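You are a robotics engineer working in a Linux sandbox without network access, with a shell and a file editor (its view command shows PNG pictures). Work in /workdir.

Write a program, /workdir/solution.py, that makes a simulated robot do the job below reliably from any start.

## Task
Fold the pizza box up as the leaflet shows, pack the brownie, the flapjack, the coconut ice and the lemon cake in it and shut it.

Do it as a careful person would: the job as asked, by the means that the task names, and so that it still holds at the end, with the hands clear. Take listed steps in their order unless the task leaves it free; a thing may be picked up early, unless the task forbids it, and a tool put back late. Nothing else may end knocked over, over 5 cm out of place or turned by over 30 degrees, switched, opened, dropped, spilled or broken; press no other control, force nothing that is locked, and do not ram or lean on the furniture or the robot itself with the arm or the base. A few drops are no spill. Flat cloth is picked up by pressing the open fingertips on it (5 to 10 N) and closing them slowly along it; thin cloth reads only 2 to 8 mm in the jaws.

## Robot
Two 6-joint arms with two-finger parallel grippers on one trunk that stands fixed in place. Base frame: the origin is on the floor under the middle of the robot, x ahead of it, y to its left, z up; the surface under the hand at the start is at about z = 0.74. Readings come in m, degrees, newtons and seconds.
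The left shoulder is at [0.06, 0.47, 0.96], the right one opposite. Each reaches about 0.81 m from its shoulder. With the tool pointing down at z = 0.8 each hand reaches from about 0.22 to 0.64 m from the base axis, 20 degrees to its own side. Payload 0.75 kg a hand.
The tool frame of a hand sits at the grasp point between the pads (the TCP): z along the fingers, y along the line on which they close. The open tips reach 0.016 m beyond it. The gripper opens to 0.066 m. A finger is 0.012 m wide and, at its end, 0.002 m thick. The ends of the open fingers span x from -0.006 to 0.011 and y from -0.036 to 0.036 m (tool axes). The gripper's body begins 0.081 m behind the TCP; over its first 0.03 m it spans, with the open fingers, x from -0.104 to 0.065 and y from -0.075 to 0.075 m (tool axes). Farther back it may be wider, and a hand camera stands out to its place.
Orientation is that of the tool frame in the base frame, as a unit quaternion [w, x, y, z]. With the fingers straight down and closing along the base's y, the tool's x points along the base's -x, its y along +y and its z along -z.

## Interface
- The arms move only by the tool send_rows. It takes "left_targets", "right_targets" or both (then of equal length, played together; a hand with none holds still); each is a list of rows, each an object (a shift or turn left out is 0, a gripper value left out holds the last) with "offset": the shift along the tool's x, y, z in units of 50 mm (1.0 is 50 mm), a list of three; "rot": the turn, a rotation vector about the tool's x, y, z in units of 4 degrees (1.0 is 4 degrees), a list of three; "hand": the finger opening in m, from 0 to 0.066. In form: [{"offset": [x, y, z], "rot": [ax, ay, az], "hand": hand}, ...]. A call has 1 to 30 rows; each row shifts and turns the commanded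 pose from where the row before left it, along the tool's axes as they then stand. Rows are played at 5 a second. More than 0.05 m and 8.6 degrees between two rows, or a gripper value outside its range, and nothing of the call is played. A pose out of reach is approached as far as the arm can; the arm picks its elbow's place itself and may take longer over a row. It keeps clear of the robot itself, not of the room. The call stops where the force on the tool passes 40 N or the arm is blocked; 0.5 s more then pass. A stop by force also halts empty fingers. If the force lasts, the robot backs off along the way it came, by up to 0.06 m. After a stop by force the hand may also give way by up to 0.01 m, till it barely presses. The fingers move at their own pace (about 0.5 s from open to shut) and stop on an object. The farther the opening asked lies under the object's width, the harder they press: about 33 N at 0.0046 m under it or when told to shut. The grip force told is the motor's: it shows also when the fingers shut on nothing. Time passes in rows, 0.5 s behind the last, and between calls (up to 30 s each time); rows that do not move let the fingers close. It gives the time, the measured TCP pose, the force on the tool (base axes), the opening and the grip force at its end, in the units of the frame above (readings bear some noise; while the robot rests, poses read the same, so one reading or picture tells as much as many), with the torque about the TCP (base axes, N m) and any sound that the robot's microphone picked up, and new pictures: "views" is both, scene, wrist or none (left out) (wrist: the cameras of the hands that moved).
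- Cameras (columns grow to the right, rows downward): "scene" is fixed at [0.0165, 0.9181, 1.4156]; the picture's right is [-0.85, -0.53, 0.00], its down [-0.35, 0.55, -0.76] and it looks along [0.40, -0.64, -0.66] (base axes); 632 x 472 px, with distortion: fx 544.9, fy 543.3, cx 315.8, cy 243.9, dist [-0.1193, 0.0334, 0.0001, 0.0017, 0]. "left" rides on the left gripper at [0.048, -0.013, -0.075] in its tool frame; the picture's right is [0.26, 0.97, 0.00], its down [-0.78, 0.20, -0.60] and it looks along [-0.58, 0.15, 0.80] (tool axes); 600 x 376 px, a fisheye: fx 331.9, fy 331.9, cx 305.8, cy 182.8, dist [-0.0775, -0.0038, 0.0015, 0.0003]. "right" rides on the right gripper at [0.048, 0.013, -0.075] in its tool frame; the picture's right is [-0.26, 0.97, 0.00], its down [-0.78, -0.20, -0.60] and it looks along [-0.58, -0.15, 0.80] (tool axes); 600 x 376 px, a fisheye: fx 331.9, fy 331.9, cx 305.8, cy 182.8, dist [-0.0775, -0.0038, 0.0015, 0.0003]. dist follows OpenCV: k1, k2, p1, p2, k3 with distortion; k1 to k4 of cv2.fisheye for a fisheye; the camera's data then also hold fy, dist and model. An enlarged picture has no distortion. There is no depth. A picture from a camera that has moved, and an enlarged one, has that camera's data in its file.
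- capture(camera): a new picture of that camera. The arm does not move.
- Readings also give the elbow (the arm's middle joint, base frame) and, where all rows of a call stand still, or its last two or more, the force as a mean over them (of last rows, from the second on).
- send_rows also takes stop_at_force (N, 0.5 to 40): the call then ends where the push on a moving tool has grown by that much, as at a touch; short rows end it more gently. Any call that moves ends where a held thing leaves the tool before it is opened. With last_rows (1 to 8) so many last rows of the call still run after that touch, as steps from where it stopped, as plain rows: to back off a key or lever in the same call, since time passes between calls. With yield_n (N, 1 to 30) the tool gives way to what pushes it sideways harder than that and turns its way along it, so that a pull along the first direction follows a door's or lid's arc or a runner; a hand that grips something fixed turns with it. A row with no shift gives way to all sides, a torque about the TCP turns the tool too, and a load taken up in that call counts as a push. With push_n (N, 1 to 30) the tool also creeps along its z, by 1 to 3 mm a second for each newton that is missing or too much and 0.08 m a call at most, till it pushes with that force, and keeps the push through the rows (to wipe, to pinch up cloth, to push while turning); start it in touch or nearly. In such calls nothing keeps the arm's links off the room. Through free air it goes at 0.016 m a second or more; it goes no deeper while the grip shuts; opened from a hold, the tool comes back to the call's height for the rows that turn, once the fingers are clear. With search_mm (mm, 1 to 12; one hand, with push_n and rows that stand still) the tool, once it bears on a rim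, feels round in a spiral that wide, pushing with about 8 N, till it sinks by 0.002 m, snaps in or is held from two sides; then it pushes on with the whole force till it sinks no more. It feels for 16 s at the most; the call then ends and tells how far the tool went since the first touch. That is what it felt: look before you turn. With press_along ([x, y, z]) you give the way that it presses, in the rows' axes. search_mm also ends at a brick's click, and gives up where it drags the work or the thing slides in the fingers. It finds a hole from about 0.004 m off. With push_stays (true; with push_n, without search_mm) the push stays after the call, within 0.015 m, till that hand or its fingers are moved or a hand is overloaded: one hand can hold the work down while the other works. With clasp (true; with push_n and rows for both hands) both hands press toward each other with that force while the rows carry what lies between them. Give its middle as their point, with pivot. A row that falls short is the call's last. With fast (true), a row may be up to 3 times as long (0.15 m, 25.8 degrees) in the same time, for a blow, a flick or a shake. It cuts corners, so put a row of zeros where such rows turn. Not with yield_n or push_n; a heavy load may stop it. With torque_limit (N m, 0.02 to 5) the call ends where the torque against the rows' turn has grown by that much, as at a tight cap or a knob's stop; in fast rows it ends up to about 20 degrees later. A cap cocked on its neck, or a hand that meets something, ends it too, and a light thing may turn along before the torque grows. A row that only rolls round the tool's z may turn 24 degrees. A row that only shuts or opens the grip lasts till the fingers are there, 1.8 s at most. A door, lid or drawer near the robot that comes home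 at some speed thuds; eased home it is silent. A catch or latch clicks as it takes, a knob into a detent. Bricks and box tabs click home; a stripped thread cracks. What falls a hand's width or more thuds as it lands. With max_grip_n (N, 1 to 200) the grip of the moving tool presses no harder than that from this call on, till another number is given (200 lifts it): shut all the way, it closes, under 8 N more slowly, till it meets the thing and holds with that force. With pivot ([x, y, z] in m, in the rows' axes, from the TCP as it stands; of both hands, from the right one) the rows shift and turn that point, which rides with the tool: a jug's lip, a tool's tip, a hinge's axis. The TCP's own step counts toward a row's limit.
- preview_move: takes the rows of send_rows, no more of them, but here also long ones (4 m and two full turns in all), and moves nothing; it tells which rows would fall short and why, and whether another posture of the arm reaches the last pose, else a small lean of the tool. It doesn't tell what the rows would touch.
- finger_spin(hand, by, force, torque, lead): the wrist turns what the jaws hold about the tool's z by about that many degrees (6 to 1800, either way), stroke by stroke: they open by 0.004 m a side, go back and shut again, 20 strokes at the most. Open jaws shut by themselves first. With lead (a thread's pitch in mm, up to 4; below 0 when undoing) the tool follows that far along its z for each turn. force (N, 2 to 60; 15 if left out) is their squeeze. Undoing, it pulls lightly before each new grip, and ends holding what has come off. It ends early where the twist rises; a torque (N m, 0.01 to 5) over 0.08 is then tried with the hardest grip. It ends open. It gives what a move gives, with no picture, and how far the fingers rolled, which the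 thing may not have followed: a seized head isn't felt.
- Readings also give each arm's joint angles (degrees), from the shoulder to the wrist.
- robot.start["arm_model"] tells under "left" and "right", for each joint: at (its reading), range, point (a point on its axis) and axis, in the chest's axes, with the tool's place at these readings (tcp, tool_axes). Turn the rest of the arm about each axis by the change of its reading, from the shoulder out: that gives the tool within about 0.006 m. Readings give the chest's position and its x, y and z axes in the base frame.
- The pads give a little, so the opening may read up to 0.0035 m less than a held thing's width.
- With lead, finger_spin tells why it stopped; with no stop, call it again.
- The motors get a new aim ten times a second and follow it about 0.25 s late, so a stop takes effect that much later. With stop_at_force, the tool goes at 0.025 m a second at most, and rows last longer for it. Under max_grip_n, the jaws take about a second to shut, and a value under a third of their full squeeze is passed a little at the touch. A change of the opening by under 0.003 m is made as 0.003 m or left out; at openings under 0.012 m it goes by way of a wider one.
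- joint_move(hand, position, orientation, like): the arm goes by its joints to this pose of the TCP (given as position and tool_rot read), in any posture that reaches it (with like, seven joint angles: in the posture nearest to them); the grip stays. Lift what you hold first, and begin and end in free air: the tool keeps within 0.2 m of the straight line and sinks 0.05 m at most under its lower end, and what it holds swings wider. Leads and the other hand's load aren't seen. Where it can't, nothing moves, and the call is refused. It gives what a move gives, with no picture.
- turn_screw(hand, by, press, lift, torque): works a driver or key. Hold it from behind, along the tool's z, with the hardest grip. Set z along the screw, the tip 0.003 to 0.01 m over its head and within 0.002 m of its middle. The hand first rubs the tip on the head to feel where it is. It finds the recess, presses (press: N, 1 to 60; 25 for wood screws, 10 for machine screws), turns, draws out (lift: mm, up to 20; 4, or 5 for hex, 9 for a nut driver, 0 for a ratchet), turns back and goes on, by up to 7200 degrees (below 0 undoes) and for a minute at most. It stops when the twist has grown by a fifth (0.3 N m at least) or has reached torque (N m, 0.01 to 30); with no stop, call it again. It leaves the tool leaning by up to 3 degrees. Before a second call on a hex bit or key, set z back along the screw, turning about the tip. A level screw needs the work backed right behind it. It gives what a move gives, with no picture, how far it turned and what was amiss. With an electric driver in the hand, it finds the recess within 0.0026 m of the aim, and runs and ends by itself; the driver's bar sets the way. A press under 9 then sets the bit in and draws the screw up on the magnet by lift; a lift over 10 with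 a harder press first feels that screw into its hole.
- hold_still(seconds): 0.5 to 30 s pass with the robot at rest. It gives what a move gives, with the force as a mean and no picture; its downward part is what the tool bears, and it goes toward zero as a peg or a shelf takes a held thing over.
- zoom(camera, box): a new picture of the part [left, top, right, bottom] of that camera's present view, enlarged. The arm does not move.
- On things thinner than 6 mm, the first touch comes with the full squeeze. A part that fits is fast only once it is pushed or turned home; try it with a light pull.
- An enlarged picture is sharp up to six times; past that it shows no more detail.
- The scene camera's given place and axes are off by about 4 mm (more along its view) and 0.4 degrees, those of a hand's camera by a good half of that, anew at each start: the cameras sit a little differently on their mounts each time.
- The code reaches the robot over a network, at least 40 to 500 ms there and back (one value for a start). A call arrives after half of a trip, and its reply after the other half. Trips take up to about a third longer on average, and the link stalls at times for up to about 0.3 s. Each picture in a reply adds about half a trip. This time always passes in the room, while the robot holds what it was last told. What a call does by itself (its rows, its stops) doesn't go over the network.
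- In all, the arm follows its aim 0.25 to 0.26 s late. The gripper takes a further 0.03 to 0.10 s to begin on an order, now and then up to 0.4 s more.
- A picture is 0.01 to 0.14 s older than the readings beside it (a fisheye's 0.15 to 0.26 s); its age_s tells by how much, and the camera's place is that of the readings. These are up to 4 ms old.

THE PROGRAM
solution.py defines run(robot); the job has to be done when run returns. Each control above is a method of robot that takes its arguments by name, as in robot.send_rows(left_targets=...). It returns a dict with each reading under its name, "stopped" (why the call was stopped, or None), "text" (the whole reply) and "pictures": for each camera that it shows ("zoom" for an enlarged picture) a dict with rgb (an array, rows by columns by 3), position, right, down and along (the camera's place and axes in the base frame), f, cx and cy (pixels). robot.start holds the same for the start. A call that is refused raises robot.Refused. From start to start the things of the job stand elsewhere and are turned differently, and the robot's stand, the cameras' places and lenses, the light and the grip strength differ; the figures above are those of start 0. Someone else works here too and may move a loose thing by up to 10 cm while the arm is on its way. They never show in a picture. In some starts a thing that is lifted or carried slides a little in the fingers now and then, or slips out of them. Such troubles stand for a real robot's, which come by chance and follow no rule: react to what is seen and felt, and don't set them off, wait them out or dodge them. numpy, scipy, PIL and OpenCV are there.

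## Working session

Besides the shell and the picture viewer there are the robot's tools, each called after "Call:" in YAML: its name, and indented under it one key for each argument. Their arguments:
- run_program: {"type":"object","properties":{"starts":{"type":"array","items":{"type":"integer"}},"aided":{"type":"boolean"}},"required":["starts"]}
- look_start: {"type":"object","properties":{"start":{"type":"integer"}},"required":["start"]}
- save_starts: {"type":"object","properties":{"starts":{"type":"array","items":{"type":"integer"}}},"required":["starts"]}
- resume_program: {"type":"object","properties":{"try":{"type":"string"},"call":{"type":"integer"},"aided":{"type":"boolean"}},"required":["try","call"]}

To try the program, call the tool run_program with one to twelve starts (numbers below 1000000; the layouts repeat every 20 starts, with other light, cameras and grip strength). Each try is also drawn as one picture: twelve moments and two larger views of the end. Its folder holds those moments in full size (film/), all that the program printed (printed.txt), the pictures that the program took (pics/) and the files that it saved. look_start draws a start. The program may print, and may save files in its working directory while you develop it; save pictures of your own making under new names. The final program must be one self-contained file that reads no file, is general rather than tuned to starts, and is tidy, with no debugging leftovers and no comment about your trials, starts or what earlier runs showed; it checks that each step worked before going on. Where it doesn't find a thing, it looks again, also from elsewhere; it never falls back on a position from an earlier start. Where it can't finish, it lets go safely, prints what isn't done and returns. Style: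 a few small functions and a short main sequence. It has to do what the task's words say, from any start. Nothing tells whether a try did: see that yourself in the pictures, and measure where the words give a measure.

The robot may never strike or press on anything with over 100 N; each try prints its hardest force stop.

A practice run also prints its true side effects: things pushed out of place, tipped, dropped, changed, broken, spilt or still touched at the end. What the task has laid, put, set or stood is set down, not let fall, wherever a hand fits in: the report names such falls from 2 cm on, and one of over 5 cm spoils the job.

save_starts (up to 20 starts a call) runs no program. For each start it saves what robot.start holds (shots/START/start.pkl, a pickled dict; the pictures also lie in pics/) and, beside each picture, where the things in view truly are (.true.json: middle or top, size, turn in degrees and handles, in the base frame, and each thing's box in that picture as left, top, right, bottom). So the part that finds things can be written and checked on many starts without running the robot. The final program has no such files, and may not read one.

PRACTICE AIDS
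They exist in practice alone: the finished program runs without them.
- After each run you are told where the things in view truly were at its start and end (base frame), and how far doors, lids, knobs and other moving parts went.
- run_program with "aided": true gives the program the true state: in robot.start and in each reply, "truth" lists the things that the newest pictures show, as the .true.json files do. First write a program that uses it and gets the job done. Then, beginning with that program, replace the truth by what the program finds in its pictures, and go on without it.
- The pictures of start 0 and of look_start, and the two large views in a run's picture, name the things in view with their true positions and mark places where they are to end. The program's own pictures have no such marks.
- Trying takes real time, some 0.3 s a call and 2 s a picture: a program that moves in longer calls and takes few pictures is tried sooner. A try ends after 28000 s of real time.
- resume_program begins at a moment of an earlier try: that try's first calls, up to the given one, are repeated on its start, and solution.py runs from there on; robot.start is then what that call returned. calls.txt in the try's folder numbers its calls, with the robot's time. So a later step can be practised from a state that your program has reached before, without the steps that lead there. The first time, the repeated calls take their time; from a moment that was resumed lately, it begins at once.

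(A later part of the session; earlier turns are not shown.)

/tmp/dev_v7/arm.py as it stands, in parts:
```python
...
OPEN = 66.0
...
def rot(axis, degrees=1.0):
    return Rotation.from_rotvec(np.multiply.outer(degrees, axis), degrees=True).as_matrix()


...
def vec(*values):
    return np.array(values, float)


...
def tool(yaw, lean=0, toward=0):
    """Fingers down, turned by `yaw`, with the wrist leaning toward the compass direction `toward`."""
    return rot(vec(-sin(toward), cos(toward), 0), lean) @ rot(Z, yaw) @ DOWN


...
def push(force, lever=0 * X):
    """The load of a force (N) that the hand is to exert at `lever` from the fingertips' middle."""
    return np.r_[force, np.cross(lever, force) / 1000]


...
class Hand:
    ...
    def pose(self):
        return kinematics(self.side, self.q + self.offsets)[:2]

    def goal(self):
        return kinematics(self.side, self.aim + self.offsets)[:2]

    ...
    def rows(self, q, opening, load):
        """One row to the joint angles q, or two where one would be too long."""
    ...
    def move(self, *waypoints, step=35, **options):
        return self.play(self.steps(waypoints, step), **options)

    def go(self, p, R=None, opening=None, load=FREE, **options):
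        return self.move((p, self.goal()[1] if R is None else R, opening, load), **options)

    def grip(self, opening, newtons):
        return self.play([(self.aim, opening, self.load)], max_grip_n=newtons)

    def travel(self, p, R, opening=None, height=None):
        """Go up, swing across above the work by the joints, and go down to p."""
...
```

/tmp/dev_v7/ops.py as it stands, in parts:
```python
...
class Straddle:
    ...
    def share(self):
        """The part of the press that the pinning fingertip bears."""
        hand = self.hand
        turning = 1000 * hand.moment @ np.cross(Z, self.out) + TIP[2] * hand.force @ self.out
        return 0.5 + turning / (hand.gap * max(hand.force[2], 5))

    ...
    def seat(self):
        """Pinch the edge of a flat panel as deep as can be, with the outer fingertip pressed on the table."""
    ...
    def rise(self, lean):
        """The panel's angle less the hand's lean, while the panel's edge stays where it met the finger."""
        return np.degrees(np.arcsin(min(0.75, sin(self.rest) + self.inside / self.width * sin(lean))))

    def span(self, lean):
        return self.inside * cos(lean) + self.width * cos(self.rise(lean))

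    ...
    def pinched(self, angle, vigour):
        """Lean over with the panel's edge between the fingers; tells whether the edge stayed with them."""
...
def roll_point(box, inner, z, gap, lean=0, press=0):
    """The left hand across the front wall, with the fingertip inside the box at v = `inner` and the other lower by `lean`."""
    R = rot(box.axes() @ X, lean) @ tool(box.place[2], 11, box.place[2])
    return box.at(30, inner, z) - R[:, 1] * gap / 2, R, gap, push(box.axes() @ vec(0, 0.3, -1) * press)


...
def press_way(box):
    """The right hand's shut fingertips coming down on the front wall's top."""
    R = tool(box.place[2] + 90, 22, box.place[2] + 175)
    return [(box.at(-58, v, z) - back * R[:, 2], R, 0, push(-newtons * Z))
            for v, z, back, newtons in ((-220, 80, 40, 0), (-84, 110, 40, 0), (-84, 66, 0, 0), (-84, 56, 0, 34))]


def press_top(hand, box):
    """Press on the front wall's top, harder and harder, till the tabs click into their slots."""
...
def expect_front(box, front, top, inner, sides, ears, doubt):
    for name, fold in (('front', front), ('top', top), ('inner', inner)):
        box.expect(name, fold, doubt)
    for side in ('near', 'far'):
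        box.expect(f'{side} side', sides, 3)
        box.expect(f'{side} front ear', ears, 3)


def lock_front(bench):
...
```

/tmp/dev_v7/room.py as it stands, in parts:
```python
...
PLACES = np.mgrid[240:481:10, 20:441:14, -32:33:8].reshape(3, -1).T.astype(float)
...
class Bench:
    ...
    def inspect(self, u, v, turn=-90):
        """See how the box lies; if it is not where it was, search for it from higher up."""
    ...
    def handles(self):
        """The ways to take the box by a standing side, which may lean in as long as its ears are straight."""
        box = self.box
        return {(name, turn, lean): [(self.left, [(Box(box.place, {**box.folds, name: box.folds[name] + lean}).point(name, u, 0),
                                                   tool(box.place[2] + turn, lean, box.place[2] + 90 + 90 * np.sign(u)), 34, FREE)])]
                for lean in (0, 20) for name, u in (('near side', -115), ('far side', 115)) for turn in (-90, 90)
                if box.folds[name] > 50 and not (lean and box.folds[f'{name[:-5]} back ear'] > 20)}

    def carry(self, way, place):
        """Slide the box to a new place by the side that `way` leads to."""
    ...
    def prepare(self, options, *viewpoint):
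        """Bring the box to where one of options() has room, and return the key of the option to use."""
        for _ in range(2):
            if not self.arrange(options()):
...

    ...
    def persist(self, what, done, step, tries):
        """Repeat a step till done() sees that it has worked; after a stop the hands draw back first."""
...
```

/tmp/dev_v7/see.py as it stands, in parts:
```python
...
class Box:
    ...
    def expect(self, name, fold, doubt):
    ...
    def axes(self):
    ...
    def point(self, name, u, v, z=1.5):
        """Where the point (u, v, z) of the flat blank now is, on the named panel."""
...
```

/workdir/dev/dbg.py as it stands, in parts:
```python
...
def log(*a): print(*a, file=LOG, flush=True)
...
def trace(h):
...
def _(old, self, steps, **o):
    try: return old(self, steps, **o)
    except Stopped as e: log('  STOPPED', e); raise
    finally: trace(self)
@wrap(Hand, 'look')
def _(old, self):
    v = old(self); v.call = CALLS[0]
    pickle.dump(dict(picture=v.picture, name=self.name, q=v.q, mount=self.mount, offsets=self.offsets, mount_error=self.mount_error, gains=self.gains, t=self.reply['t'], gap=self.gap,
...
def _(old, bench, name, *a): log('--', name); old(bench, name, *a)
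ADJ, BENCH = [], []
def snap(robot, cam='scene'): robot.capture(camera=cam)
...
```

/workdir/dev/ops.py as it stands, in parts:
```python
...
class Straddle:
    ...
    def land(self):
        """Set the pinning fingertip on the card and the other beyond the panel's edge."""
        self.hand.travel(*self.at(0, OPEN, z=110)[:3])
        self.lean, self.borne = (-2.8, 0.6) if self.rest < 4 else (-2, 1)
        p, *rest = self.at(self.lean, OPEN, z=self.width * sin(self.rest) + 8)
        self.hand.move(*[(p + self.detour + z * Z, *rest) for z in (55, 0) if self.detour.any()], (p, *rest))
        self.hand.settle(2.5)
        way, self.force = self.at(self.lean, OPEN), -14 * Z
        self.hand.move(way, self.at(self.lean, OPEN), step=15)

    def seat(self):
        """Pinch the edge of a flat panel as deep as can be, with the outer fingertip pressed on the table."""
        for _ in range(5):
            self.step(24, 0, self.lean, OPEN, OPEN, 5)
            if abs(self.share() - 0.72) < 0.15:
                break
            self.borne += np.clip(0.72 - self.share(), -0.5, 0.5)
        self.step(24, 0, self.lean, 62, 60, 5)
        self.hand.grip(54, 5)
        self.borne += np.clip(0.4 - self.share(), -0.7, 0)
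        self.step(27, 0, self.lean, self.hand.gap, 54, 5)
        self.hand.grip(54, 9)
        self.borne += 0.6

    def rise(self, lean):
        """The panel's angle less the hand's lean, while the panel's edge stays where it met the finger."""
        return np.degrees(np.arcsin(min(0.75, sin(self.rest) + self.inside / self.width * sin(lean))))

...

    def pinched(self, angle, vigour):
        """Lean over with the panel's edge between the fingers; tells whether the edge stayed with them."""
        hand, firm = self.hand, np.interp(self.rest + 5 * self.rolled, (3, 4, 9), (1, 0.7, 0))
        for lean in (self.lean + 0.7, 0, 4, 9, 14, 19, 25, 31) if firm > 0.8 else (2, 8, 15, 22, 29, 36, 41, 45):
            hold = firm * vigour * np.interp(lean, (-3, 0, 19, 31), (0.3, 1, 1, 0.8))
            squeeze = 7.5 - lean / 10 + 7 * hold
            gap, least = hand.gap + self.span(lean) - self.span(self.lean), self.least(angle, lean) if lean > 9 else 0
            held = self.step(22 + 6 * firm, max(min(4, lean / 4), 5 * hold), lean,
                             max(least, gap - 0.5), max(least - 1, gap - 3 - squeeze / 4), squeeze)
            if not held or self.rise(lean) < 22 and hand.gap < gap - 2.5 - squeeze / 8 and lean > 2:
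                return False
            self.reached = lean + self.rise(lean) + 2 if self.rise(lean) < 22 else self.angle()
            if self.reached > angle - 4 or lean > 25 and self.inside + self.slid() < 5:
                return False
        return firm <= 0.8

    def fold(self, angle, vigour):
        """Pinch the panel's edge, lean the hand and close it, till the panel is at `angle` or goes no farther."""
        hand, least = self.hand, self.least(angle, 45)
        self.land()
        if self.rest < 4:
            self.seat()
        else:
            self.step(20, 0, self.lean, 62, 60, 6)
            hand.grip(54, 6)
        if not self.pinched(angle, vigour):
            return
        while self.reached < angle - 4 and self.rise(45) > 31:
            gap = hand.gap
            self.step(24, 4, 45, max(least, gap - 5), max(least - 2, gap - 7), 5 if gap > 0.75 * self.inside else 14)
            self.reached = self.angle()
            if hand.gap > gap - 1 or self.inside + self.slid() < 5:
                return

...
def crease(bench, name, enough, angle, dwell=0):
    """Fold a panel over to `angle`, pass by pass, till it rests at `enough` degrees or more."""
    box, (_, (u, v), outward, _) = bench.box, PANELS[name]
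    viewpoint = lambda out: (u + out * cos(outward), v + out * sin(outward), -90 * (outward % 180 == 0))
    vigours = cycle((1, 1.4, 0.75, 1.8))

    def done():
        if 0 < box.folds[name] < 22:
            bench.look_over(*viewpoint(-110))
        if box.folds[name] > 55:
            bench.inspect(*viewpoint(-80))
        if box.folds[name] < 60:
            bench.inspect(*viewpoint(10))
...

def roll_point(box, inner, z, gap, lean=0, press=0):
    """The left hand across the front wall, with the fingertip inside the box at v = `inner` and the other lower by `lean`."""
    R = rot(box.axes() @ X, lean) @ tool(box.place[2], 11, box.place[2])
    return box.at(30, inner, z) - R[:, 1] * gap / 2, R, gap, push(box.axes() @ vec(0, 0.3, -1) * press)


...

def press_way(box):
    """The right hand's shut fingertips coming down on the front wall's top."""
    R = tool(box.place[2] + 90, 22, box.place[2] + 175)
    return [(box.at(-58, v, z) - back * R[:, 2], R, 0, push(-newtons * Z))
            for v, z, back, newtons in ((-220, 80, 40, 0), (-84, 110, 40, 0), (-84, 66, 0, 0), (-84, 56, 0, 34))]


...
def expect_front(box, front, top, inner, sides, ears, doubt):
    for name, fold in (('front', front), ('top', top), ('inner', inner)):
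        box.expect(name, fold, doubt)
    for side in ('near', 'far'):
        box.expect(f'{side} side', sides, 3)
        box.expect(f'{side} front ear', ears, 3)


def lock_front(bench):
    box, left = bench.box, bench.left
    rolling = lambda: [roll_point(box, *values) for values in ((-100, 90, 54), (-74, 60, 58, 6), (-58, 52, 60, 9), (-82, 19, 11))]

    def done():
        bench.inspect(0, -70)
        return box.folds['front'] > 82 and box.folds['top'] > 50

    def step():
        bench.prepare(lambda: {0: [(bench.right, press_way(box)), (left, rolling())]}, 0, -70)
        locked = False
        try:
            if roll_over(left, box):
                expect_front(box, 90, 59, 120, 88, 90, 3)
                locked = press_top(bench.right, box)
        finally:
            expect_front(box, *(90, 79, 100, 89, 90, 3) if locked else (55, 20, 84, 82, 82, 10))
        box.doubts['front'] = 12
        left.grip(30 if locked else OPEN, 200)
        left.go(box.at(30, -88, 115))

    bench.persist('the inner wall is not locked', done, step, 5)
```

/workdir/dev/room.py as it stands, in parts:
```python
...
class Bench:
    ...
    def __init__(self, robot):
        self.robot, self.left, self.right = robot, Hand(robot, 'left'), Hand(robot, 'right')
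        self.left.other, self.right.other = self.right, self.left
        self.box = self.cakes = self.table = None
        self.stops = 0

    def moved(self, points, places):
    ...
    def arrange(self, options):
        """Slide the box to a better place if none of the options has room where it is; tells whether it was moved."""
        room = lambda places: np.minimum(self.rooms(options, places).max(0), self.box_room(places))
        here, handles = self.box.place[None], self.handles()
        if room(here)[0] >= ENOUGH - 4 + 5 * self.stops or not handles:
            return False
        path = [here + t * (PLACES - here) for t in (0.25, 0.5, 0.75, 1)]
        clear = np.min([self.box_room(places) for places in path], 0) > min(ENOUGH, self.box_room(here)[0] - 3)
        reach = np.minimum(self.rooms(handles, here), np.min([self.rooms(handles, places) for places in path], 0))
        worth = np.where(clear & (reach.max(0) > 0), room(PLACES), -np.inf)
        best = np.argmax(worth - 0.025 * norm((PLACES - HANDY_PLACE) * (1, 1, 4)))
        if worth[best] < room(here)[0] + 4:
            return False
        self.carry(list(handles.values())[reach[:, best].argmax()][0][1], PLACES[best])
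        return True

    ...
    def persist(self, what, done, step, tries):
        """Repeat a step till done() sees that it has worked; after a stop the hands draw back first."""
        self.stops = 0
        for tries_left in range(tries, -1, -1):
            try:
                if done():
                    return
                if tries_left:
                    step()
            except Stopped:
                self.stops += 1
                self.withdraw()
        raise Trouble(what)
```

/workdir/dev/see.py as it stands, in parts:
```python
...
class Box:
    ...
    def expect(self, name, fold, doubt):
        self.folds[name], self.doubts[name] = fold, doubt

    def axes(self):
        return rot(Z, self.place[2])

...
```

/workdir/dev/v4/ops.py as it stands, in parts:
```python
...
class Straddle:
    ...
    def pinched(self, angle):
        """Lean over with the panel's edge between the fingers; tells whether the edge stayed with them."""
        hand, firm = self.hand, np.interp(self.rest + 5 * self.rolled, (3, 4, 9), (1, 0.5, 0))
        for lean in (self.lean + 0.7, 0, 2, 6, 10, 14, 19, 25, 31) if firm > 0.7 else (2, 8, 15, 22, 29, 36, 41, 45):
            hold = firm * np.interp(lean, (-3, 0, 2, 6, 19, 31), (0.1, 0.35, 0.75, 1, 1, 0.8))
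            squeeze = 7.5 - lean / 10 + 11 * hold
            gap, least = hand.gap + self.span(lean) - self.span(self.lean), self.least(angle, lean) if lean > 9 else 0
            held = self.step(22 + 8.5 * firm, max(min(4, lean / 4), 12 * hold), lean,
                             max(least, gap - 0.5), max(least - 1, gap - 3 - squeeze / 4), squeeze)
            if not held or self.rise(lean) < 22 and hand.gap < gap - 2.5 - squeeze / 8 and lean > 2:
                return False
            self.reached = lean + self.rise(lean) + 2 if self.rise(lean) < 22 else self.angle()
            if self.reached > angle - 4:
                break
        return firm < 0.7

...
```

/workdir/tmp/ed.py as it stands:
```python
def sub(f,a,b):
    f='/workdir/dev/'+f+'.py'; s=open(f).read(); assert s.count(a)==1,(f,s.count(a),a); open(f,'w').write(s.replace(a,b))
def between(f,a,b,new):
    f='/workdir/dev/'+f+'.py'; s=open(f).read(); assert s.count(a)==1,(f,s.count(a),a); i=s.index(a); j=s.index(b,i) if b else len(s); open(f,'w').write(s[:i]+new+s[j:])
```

```bash
cd /workdir; cat > tmp/s1.py <<'E'
import sys,re,glob,os
run=sys.argv[1]; rows=[]
for d in sorted(glob.glob(f'/workdir/runs/{run}_start*'),key=lambda d:int(d.split('start')[1])):
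    n=d.split('start')[1]
    if sys.argv[2:] and n not in sys.argv[2:]: continue
    name=None; seq=[]; cur=0
    for l in open(d+'/log.txt'):
        l=l.strip()
        if l.startswith('-- '): name=l[3:]; seq=[]
        m=re.match(r'l#\d+ @\S+ e(\S+) F(\S+) .* g(\S+)/(\d+)(.*)',l)
        if m:
            F=[int(x) for x in m[2].split(',')]; a=re.findall(r'(NS|FS|I|fw|nw|fl)=(-?\d+)',m[5])
            if a: cur=int(a[0][1])
            if F[2]>8 and float(m[3])<64: seq.append((float(m[3]),int(m[4]),F[2],round((F[0]**2+F[1]**2)**.5),cur))
        m=re.match(r'reached (\S+) from (\d+)',l)
        if m:
            if int(m[2])<2 and name!='front' and seq:
                k=max(range(len(seq)),key=lambda i:seq[i][4]); s=seq[k]
                print(f'{n:>2} {name[0]+name.split()[-1][0]} gap {seq[0][0]:.0f}>{seq[min(3,len(seq)-1)][0]:.0f}>{s[0]:.0f} G{s[1]} P{s[2]} D{s[3]} ={s[4]}',end=' |' )
                rows.append(0)
                if len(rows)%4==0: print()
            seq=[]; cur=0
E
python3 tmp/s1.py 066
```

```text
 0 fs gap 60>60>60 G12 P28 D5 =9 | 0 fs gap 54>59>58 G16 P27 D11 =19 | 0 ns gap 64>63>64 G4 P20 D1 =83 | 0 ns gap 56>60>59 G16 P26 D8 =19 |
 0 ii gap 60>56>60 G0 P14 D8 =83 | 0 ii gap 61>55>51 G15 P30 D8 =12 | 0 ii gap 42>58>52 G10 P28 D11 =10 | 0 ii gap 60>60>57 G15 P24 D12 =12 |
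 0 ii gap 48>59>60 G3 P14 D9 =81 | 0 ii gap 47>59>57 G15 P27 D11 =12 | 0 ii gap 60>60>58 G10 P28 D8 =9 | 0 ii gap 60>56>50 G12 P29 D8 =27 |
 0 fw gap 59>58>59 G0 P17 D3 =124 | 0 fw gap 51>61>59 G16 P28 D11 =16 | 0 fw gap 52>62>60 G8 P24 D6 =25 | 2 fs gap 61>60>59 G11 P27 D7 =13 |
 2 fs gap 58>56>55 G14 P27 D15 =16 | 2 fs gap 46>58>57 G10 P25 D9 =18 | 2 ns gap 62>61>62 G5 P23 D2 =76 | 2 ns gap 54>60>54 G9 P29 D8 =39 |
 2 ii gap 61>60>61 G5 P14 D8 =82 | 2 fw gap 60>59>60 G2 P11 D4 =75 | 2 fw gap 59>58>52 G10 P33 D8 =48 | 4 fs gap 60>57>55 G10 P29 D12 =16 |
 4 ns gap 63>61>63 G7 P22 D4 =81 | 4 ns gap 53>62>56 G9 P32 D4 =40 | 4 ii gap 60>58>60 G0 P15 D7 =82 | 4 ii gap 51>60>55 G12 P28 D11 =24 |
 4 fw gap 60>59>60 G0 P15 D5 =126 | 4 fw gap 51>59>58 G13 P28 D12 =15 | 4 fw gap 51>59>58 G10 P28 D8 =15 | 4 fw gap 49>60>50 G11 P28 D8 =43 |
 4 nw gap 60>60>60 G0 P22 D4 =87 | 4 nw gap 52>62>55 G10 P29 D8 =49 | 4 ff gap 60>60>60 G2 P24 D3 =87 | 5 fs gap 59>58>58 G11 P24 D9 =13 |
 5 fs gap 60>60>59 G16 P27 D9 =20 | 5 ns gap 61>60>61 G2 P22 D6 =83 | 5 ii gap 62>60>62 G0 P13 D10 =84 | 5 ii gap 51>59>57 G16 P31 D9 =11 |
 5 ii gap 52>61>60 G10 P28 D7 =9 | 5 ii gap 60>56>51 G18 P28 D10 =15 | 5 fw gap 62>60>62 G0 P14 D3 =84 | 5 fw gap 50>55>48 G10 P38 D9 =46 |
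 5 nw gap 62>60>62 G0 P26 D4 =92 | 5 nw gap 52>61>60 G16 P29 D7 =16 | 5 ff gap 62>60>62 G9 P24 D4 =86 | 6 fs gap 64>61>60 G12 P27 D8 =13 |
 6 fs gap 54>61>57 G13 P27 D11 =18 | 6 ns gap 60>60>60 G2 P25 D6 =82 | 6 ns gap 52>62>57 G10 P31 D6 =42 | 6 ii gap 64>60>64 G0 P21 D4 =82 |
 6 ii gap 46>61>56 G16 P29 D10 =12 | 6 ii gap 50>59>57 G10 P27 D8 =11 | 6 ii gap 53>57>54 G14 P32 D11 =8 | 6 ii gap 46>57>51 G11 P30 D13 =25 |
 6 fw gap 62>60>62 G4 P13 D3 =122 | 6 fw gap 54>58>52 G12 P29 D9 =49 | 6 nw gap 62>60>62 G0 P22 D4 =84 | 6 ff gap 62>59>62 G5 P22 D0 =88 |
 6 ff gap 50>60>51 G11 P29 D5 =44 | 8 fs gap 61>58>55 G10 P28 D9 =16 | 8 fs gap 50>58>55 G14 P30 D11 =16 | 8 ns gap 60>60>60 G3 P25 D4 =83 |
 8 ii gap 59>59>59 G0 P15 D7 =84 | 8 fw gap 60>60>60 G0 P16 D6 =84 | 8 nw gap 60>59>60 G1 P23 D2 =84 | 8 ff gap 61>55>61 G3 P23 D3 =87 |
10 fs gap 61>54>48 G12 P28 D9 =4 |10 fs gap 60>56>60 G1 P18 D7 =0 |10 fs gap 61>54>49 G12 P29 D11 =10 |10 fs gap 41>59>46 G19 P26 D11 =7 |
10 fs gap 37>57>52 G12 P27 D9 =9 |10 fs gap 60>56>47 G17 P27 D8 =4 |10 fs gap 41>56>50 G12 P28 D7 =5 |10 fs gap 61>59>52 G16 P26 D10 =13 |
10 fs gap 43>60>60 G12 P29 D8 =7 |10 fs gap 62>60>59 G15 P29 D10 =10 |10 fs gap 62>60>59 G12 P26 D6 =7 |10 fs gap 62>55>48 G20 P29 D13 =7 |
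11 fs gap 60>56>55 G13 P31 D9 =22 |11 ns gap 61>61>61 G6 P21 D4 =79 |11 ii gap 62>59>62 G0 P14 D9 =79 |11 fw gap 61>61>61 G7 P11 D4 =123 |
11 fw gap 59>58>53 G12 P29 D11 =49 |11 nw gap 64>62>64 G5 P27 D1 =89 |11 ff gap 64>54>64 G4 P23 D3 =87 |14 fs gap 59>58>58 G13 P24 D10 =13 |
14 fs gap 59>59>48 G6 P22 D10 =15 |14 fs gap 64>60>59 G11 P28 D8 =20 |14 ns gap 62>62>62 G4 P22 D2 =80 |14 ii gap 61>56>61 G1 P14 D7 =80 |
14 fw gap 63>63>63 G3 P14 D5 =121 |14 fw gap 56>58>50 G6 P23 D10 =22 |14 nw gap 60>59>60 G0 P27 D6 =90 |14 ff gap 61>55>61 G4 P20 D1 =86 |
16 fs gap 62>54>51 G12 P29 D8 =15 |16 fs gap 62>59>57 G15 P30 D9 =17 |16 ns gap 61>54>61 G6 P22 D7 =82 |16 ns gap 44>61>54 G10 P35 D8 =38 |
16 ii gap 61>60>61 G0 P15 D10 =82 |16 fw gap 61>60>61 G0 P14 D5 =88 |16 fw gap 53>60>59 G16 P26 D9 =15 |16 fw gap 62>62>61 G11 P24 D7 =17 |
16 fw gap 53>58>46 G13 P33 D9 =46 |16 nw gap 60>59>60 G0 P23 D4 =88 |16 nw gap 53>59>58 G14 P28 D9 =22 |16 ff gap 61>61>61 G6 P22 D4 =85 |
17 fs gap 62>55>52 G14 P29 D9 =15 |17 fs gap 63>56>49 G16 P31 D9 =14 |17 fs gap 63>55>51 G11 P29 D7 =15 |17 fs gap 46>56>45 G18 P27 D3 =12 |
17 fs gap 36>56>50 G14 P32 D8 =15 |17 fs gap 64>55>48 G12 P30 D4 =25 |17 ns gap 61>61>61 G4 P21 D4 =84 |17 ns gap 55>62>56 G8 P28 D6 =40 |
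17 ii gap 60>60>60 G2 P15 D10 =84 |17 ii gap 51>61>59 G13 P27 D11 =12 |17 ii gap 62>61>60 G9 P26 D7 =9 |17 ii gap 59>59>53 G15 P27 D13 =24 |
19 fs gap 59>59>58 G12 P29 D7 =17 |19 ns gap 61>60>61 G3 P21 D3 =83 |19 ii gap 60>56>60 G1 P14 D3 =84 |19 fw gap 60>60>60 G5 P16 D4 =84 |
19 fw gap 53>57>47 G10 P33 D10 =41 |19 nw gap 60>59>60 G0 P25 D6 =82 |19 ff gap 59>53>59 G7 P28 D3 =90 |
```

```bash
cd /workdir; cat > tmp/s1.py <<'E'
import sys,re,glob,os
for run in sys.argv[1:]:
  res={}
  for d in sorted(glob.glob(f'/workdir/runs/{run}_start*'),key=lambda d:int(d.split('start')[1])):
    n=d.split('start')[1]; name=None
    for l in open(d+'/log.txt'):
        l=l.strip()
        if l.startswith('-- '): name=l[3:]; peak=0
        key={'far side':'FS','near side':'NS','inner':'I','far wing':'fw','near wing':'nw','flap':'fl'}.get(name)
        if not key: continue
        if l.startswith('l#'):
            a=re.findall(rf' {key}=(-?\d+)',l)
            if a: peak=max(peak,int(a[0]))
        m=re.match(r'reached (\S+) from (\d+)',l)
        if m:
            if int(m[2])<3: res.setdefault(key,{}).setdefault(n,[]).append(peak)
            peak=0
  print(run)
  for k,v in res.items(): print(' ',k,' '.join(f'#{n}:'+','.join(map(str,p)) for n,p in v.items()))
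E
python3 tmp/s1.py 063 066
```

```text
063
  FS #1:18 #3:16,22 #7:22 #9:18 #10:2,2,5,0,3,9,11,10,9,9,5,9 #12:19,36 #13:23 #15:19 #16:18 #18:17,22
  NS #1:0,39 #3:2,0,33 #7:20,6,42 #9:18 #12:16 #13:38 #15:38 #16:0,0,0,0,0,0,0,0,0,0,0,0 #18:36
  I #1:23 #3:22 #9:26 #18:25
  fw #1:16,31
066
  FS #0:9,19 #2:13,16,18 #4:16,31 #5:13,20 #6:13,18 #8:16,16,38 #10:4,0,10,7,9,4,5,13,7,10,7,7 #11:22 #14:13,15,20 #16:15,17 #17:15,14,15,12,15,25 #19:17,36
  NS #0:14,19 #2:19,39 #4:13,40 #5:18,44 #6:18,42 #8:22 #11:18 #14:19 #16:19,38 #17:13,40 #19:18
  I #0:11,12,10,12,12,12,9,27 #2:23 #4:15,24 #5:12,11,9,15,27 #6:12,12,11,8,25 #8:24 #11:16 #14:19 #16:16 #17:12,12,9,24 #19:20
  fw #0:4,16,25 #2:16,48 #4:9,15,15,43 #5:17,46 #6:16,49 #8:22,50 #10:0,0,0,0,0,0,0,0,0,0,0,0 #11:17,49 #14:17,22 #16:10,15,17,46 #19:16,41
  nw #4:10,49 #5:10,16,50 #6:38 #8:47 #11:50 #14:47 #16:9,22 #19:47
  fl #4:15 #5:15 #6:15,44 #8:25 #11:42 #14:37 #16:16 #19:41
```

```bash
cd /workdir; cat > tmp/e.py <<'E'
from ed import *
between('ops', '    def seat(self):', '    def rise(', '''    def level(self, press, drag, opening):
        """Bring the press up to strength, with a little of it on the outer fingertip so that it is down on the table."""
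        for _ in range(6):
            self.step(press, drag, self.lean, self.hand.gap, opening, 5)
            error = 0.8 - self.share()
            if abs(error) < 0.13 and self.hand.force[2] > press - 2.5:
                return
            self.borne += 0.5 * np.clip(error, -0.5, 0.5)

''')
sub('ops', '(-2.8, 0.6) if', '(-2.8, 0.8) if')
sub('ops', '''            self.seat()
        else:
            self.step(20, 0, self.lean, 62, 60, 6)
            hand.grip(54, 6)
''', '''            self.level(24, 0, OPEN)
        self.step(24 if self.rest < 4 else 20, 0, self.lean, 62, 60, 5)
        hand.grip(54, 5)
        if self.rest < 4:
            self.level(30, 2, 54)
            self.borne += 0.15
''')
between('ops', '    def pinched(self, angle, vigour):', '            if not held or', '''    def pinched(self, angle, vigour):
        """Lean over with the panel's edge between the fingers; tells whether the edge stayed with them."""
        hand, firm = self.hand, np.interp(self.rest + 5 * self.rolled, (3, 4, 9), (1, 0.5, 0))
        for lean in (self.lean + 0.7, 0, 2, 6, 10, 14, 19, 25, 31) if firm > 0.7 else (2, 8, 15, 22, 29, 36, 41, 45):
            hold = firm * vigour * np.interp(lean, (-3, 0, 2, 6, 19, 31), (0.25, 0.5, 0.8, 1, 1, 0.8))
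            squeeze = 7.5 - lean / 10 + 11 * hold
            gap, least = hand.gap + self.span(lean) - self.span(self.lean), self.least(angle, lean) if lean > 9 else 0
            held = self.step(22 + 8.5 * firm, max(min(4, lean / 4), 11 * hold), lean,
                             max(least, gap - 0.5), max(least - 1, gap - 3 - squeeze / 4), squeeze)
''')
sub('ops', 'return firm <= 0.8', 'return firm < 0.7')
sub('ops', 'cycle((1, 1.4, 0.75, 1.8))', 'cycle((1, 1, 1.25, 0.85))')
# vision: freeze what is no longer worked on
sub('room', '''        self.stops = 0
        for tries_left''', '''        self.stops = 0
        for tries_left''')
sub('room', '''                if done():
                    return
''', '''                if done():
                    self.box.doubts.clear()
                    return
''')
sub('room', '''        self.carry(list(handles.values())[reach[:, best].argmax()][0][1], PLACES[best])
''', '''        handle = list(handles)[reach[:, best].argmax()]
        self.carry(handles[handle][0][1], PLACES[best])
        if self.box.folds[handle[0]] < 80:
            self.box.expect(handle[0], self.box.folds[handle[0]] + 4, 4)
''')
# roll over
between('ops', 'def roll_point(', 'def press_way(', '''def roll_point(box, tip, gap, lean, press=0, drag=0, shift=0):
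    """The left hand across the front wall: one fingertip at `tip` (v, z), the other outside and lower by the lean."""
    R = rot(box.axes() @ X, lean) @ tool(box.place[2], np.interp(gap, (11, 30), (11, 0)), box.place[2])
    return box.at(36, tip[0] + shift, tip[1]) - R[:, 1] * gap / 2, R, gap, push(box.axes() @ vec(0, drag, -press))


def roll_over(hand, box):
    """With the front wall half up, push the inner wall down over the ears and pinch the two walls together.

    The inner wall first drags the ears in; they spring back under it as the hand eases off."""
    at = lambda *values: roll_point(box, *values)
    _, v, z = (box.point('inner', 0, -184) - box.at(0, 0)) @ box.axes()
    hand.travel(*at((v - 2, 108), 54, 0)[:3])
    hand.move(at((v - 2, max(z, 64) + 8), 54, 4), at((min(v + 8, -74), max(z, 66) - 6), 54, 10), at((-74, 60), 52, 16, 4), step=12)
    hand.move(at((-62, 55), 42, 18, 8, 1), at((-54, 53), 41, 18, 10, 1), step=6, max_grip_n=14)
    for shift in (0, 5, 10, 15):
        hand.move(at((-55, 64), 41, 20, 1, 0, shift), at((-55, 64), 41, 20, 1, 0, shift), step=4)
        hand.move(at((-55, 52), 40, 18, 4, 0, shift), at((-58, 43), 36, 14, 6, 2, shift), at((-64, 36), 30, 10, 6, 2, shift), step=4)
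        if hand.pose()[0][2] < hand.goal()[0][2] + 4:
            break
    else:
        return False
    hand.move(at((-74, 28), 20, 5, 7, 1, shift), at((-82, 20), 11, 0, 5, 0, shift), step=5)
    hand.grip(0, 20)
    hand.move((*at((-83, 19), 10, 0, 0, 0, shift)[:2], None, push(-6 * Z)))
    hand.grip(0, 8)
    return 6.5 < hand.gap < 17


''')
between('ops', 'def lock_front(', None, '''def lock_front(bench):
    box, left, viewpoint = bench.box, bench.left, (-90, -40, 0)
    rolling = lambda: [roll_point(box, *values) for values in (((-100, 90), 54, 4), ((-74, 60), 52, 16), ((-82, 19), 11, 0))]

    def done():
        bench.inspect(*viewpoint)
        return box.folds['front'] > 80 and box.folds['top'] > 70

    def step():
        bench.prepare(lambda: {0: [(bench.right, press_way(box)), (left, rolling())]}, *viewpoint)
        locked = False
        try:
            if roll_over(left, box):
                expect_front(box, 90, 59, 120, 88, 90, 1)
                locked = press_top(bench.right, box)
        finally:
            expect_front(box, *(90, 79, 100, 89, 90, 1) if locked else (52, 15, 80, 82, 82, 6))
        box.doubts['front'] = 12
        p, R = left.goal()
        left.grip(30 if locked else OPEN, 200)
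        left.go(p + 95 * Z, R)

    bench.persist('the inner wall is not locked', done, step, 5)
    expect_front(box, 90, 79, 100, 89, 90, 0)


''')
sub('ops', '''        box.expect(f'{side} side', sides, 3)
        box.expect(f'{side} front ear', ears, 3)''', '''        box.expect(f'{side} side', sides, doubt / 2)
        box.expect(f'{side} front ear', ears, doubt / 2)''')
sub('see', '''        self.folds[name], self.doubts[name] = fold, doubt
''', '''        self.folds[name], self.doubts[name] = fold, doubt
        if not doubt:
            del self.doubts[name]
''')
sub('ops', '''expect_front(box, 90, 59, 120, 88, 90, 1)''', '''expect_front(box, 90, 59, 120, 88, 90, 0)''')
sub('ops', '''(90, 79, 100, 89, 90, 1) if locked''', '''(90, 79, 100, 89, 90, 0) if locked''')
sub('ops', '''    expect_front(box, 90, 79, 100, 89, 90, 0)

''', '''    box.folds['front'] = 90

''')
sub('dbg', '''    finally: trace(self)
''', '''    finally:
        trace(self); DATA.append((self.name, self.sent, self.q, self.force, self.moment, self.gap, self.load))
        if len(DATA) % 20 == 0: pickle.dump(DATA, open('data.pkl', 'wb'))
''')
sub('dbg', 'ADJ, BENCH = [], []', 'ADJ, BENCH, DATA = [], [], []')
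E
cd tmp && python3 e.py; sed -i 's/\[roll_point(box,\*v) for v in .*\])\]}/[roll_point(box,*v) for v in (((-100, 90), 54, 4), ((-74, 60), 52, 16), ((-82, 19), 11, 0))])]}/' plan.py; python3 plan.py 16 5; cd ..; grep -n "doubt" dev/*.py | grep -v "^dev/dbg" | cut -c1-170
```

```text
#16  FS-2/20 NS[400,104,16]20 nb17 fb15 nf6 ff[340,174,8]20 I13 F19 lock[330,160,32]17 fw[380,104,16]19 nw[420,34,8]20 fl20 raise[370,174,0]20 shut11
#5  FS20 NS[400,202,0]20 nb7 fb7 nf6 ff20 I12 F20 lock[360,188,32]16 fw10 nw[390,160,-8]20 fl20 raise16 shut17
dev/ops.py:190:        box.doubts.update({ear: 7 for ear in EARS if PANELS[ear][0] == name and straddle.reached > 100})
dev/ops.py:314:def expect_front(box, front, top, inner, sides, ears, doubt):
dev/ops.py:316:        box.expect(name, fold, doubt)
dev/ops.py:318:        box.expect(f'{side} side', sides, doubt / 2)
dev/ops.py:319:        box.expect(f'{side} front ear', ears, doubt / 2)
dev/ops.py:339:        box.doubts['front'] = 12
dev/room.py:106:            self.box.doubts = {name: max(doubt, 10) for name, doubt in self.box.doubts.items()}
dev/room.py:172:                    self.box.doubts.clear()
dev/see.py:48:        self.place, self.folds, self.doubts = np.array(place, float), dict(folds or dict.fromkeys(NAMES, 0.0)), {}
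dev/see.py:50:    def expect(self, name, fold, doubt):
dev/see.py:51:        self.folds[name], self.doubts[name] = fold, doubt
dev/see.py:52:        if not doubt:
dev/see.py:53:            del self.doubts[name]
dev/see.py:206:    def refold(self, box, name, doubt):
dev/see.py:209:                  for change in np.arange(-3 * doubt, 3 * doubt + 1, 4) if box.folds[name] + change > -20]
dev/see.py:210:        return max(trials, key=lambda trial: self.score(trial[0]) - (trial[1] / doubt) ** 2)[0]
dev/see.py:217:            for name in (name for name, doubt in box.doubts.items() if doubt > 8):
dev/see.py:218:                seen = self.refold(seen, name, box.doubts[name])
dev/see.py:219:            fits.append(self.fit(seen, (8, 3), (0.5, 0.15), box.doubts))
dev/see.py:225:        box.doubts = dict(zip(box.doubts, np.maximum(3.5, np.sqrt(np.diag(covariance)[9:]))))
```

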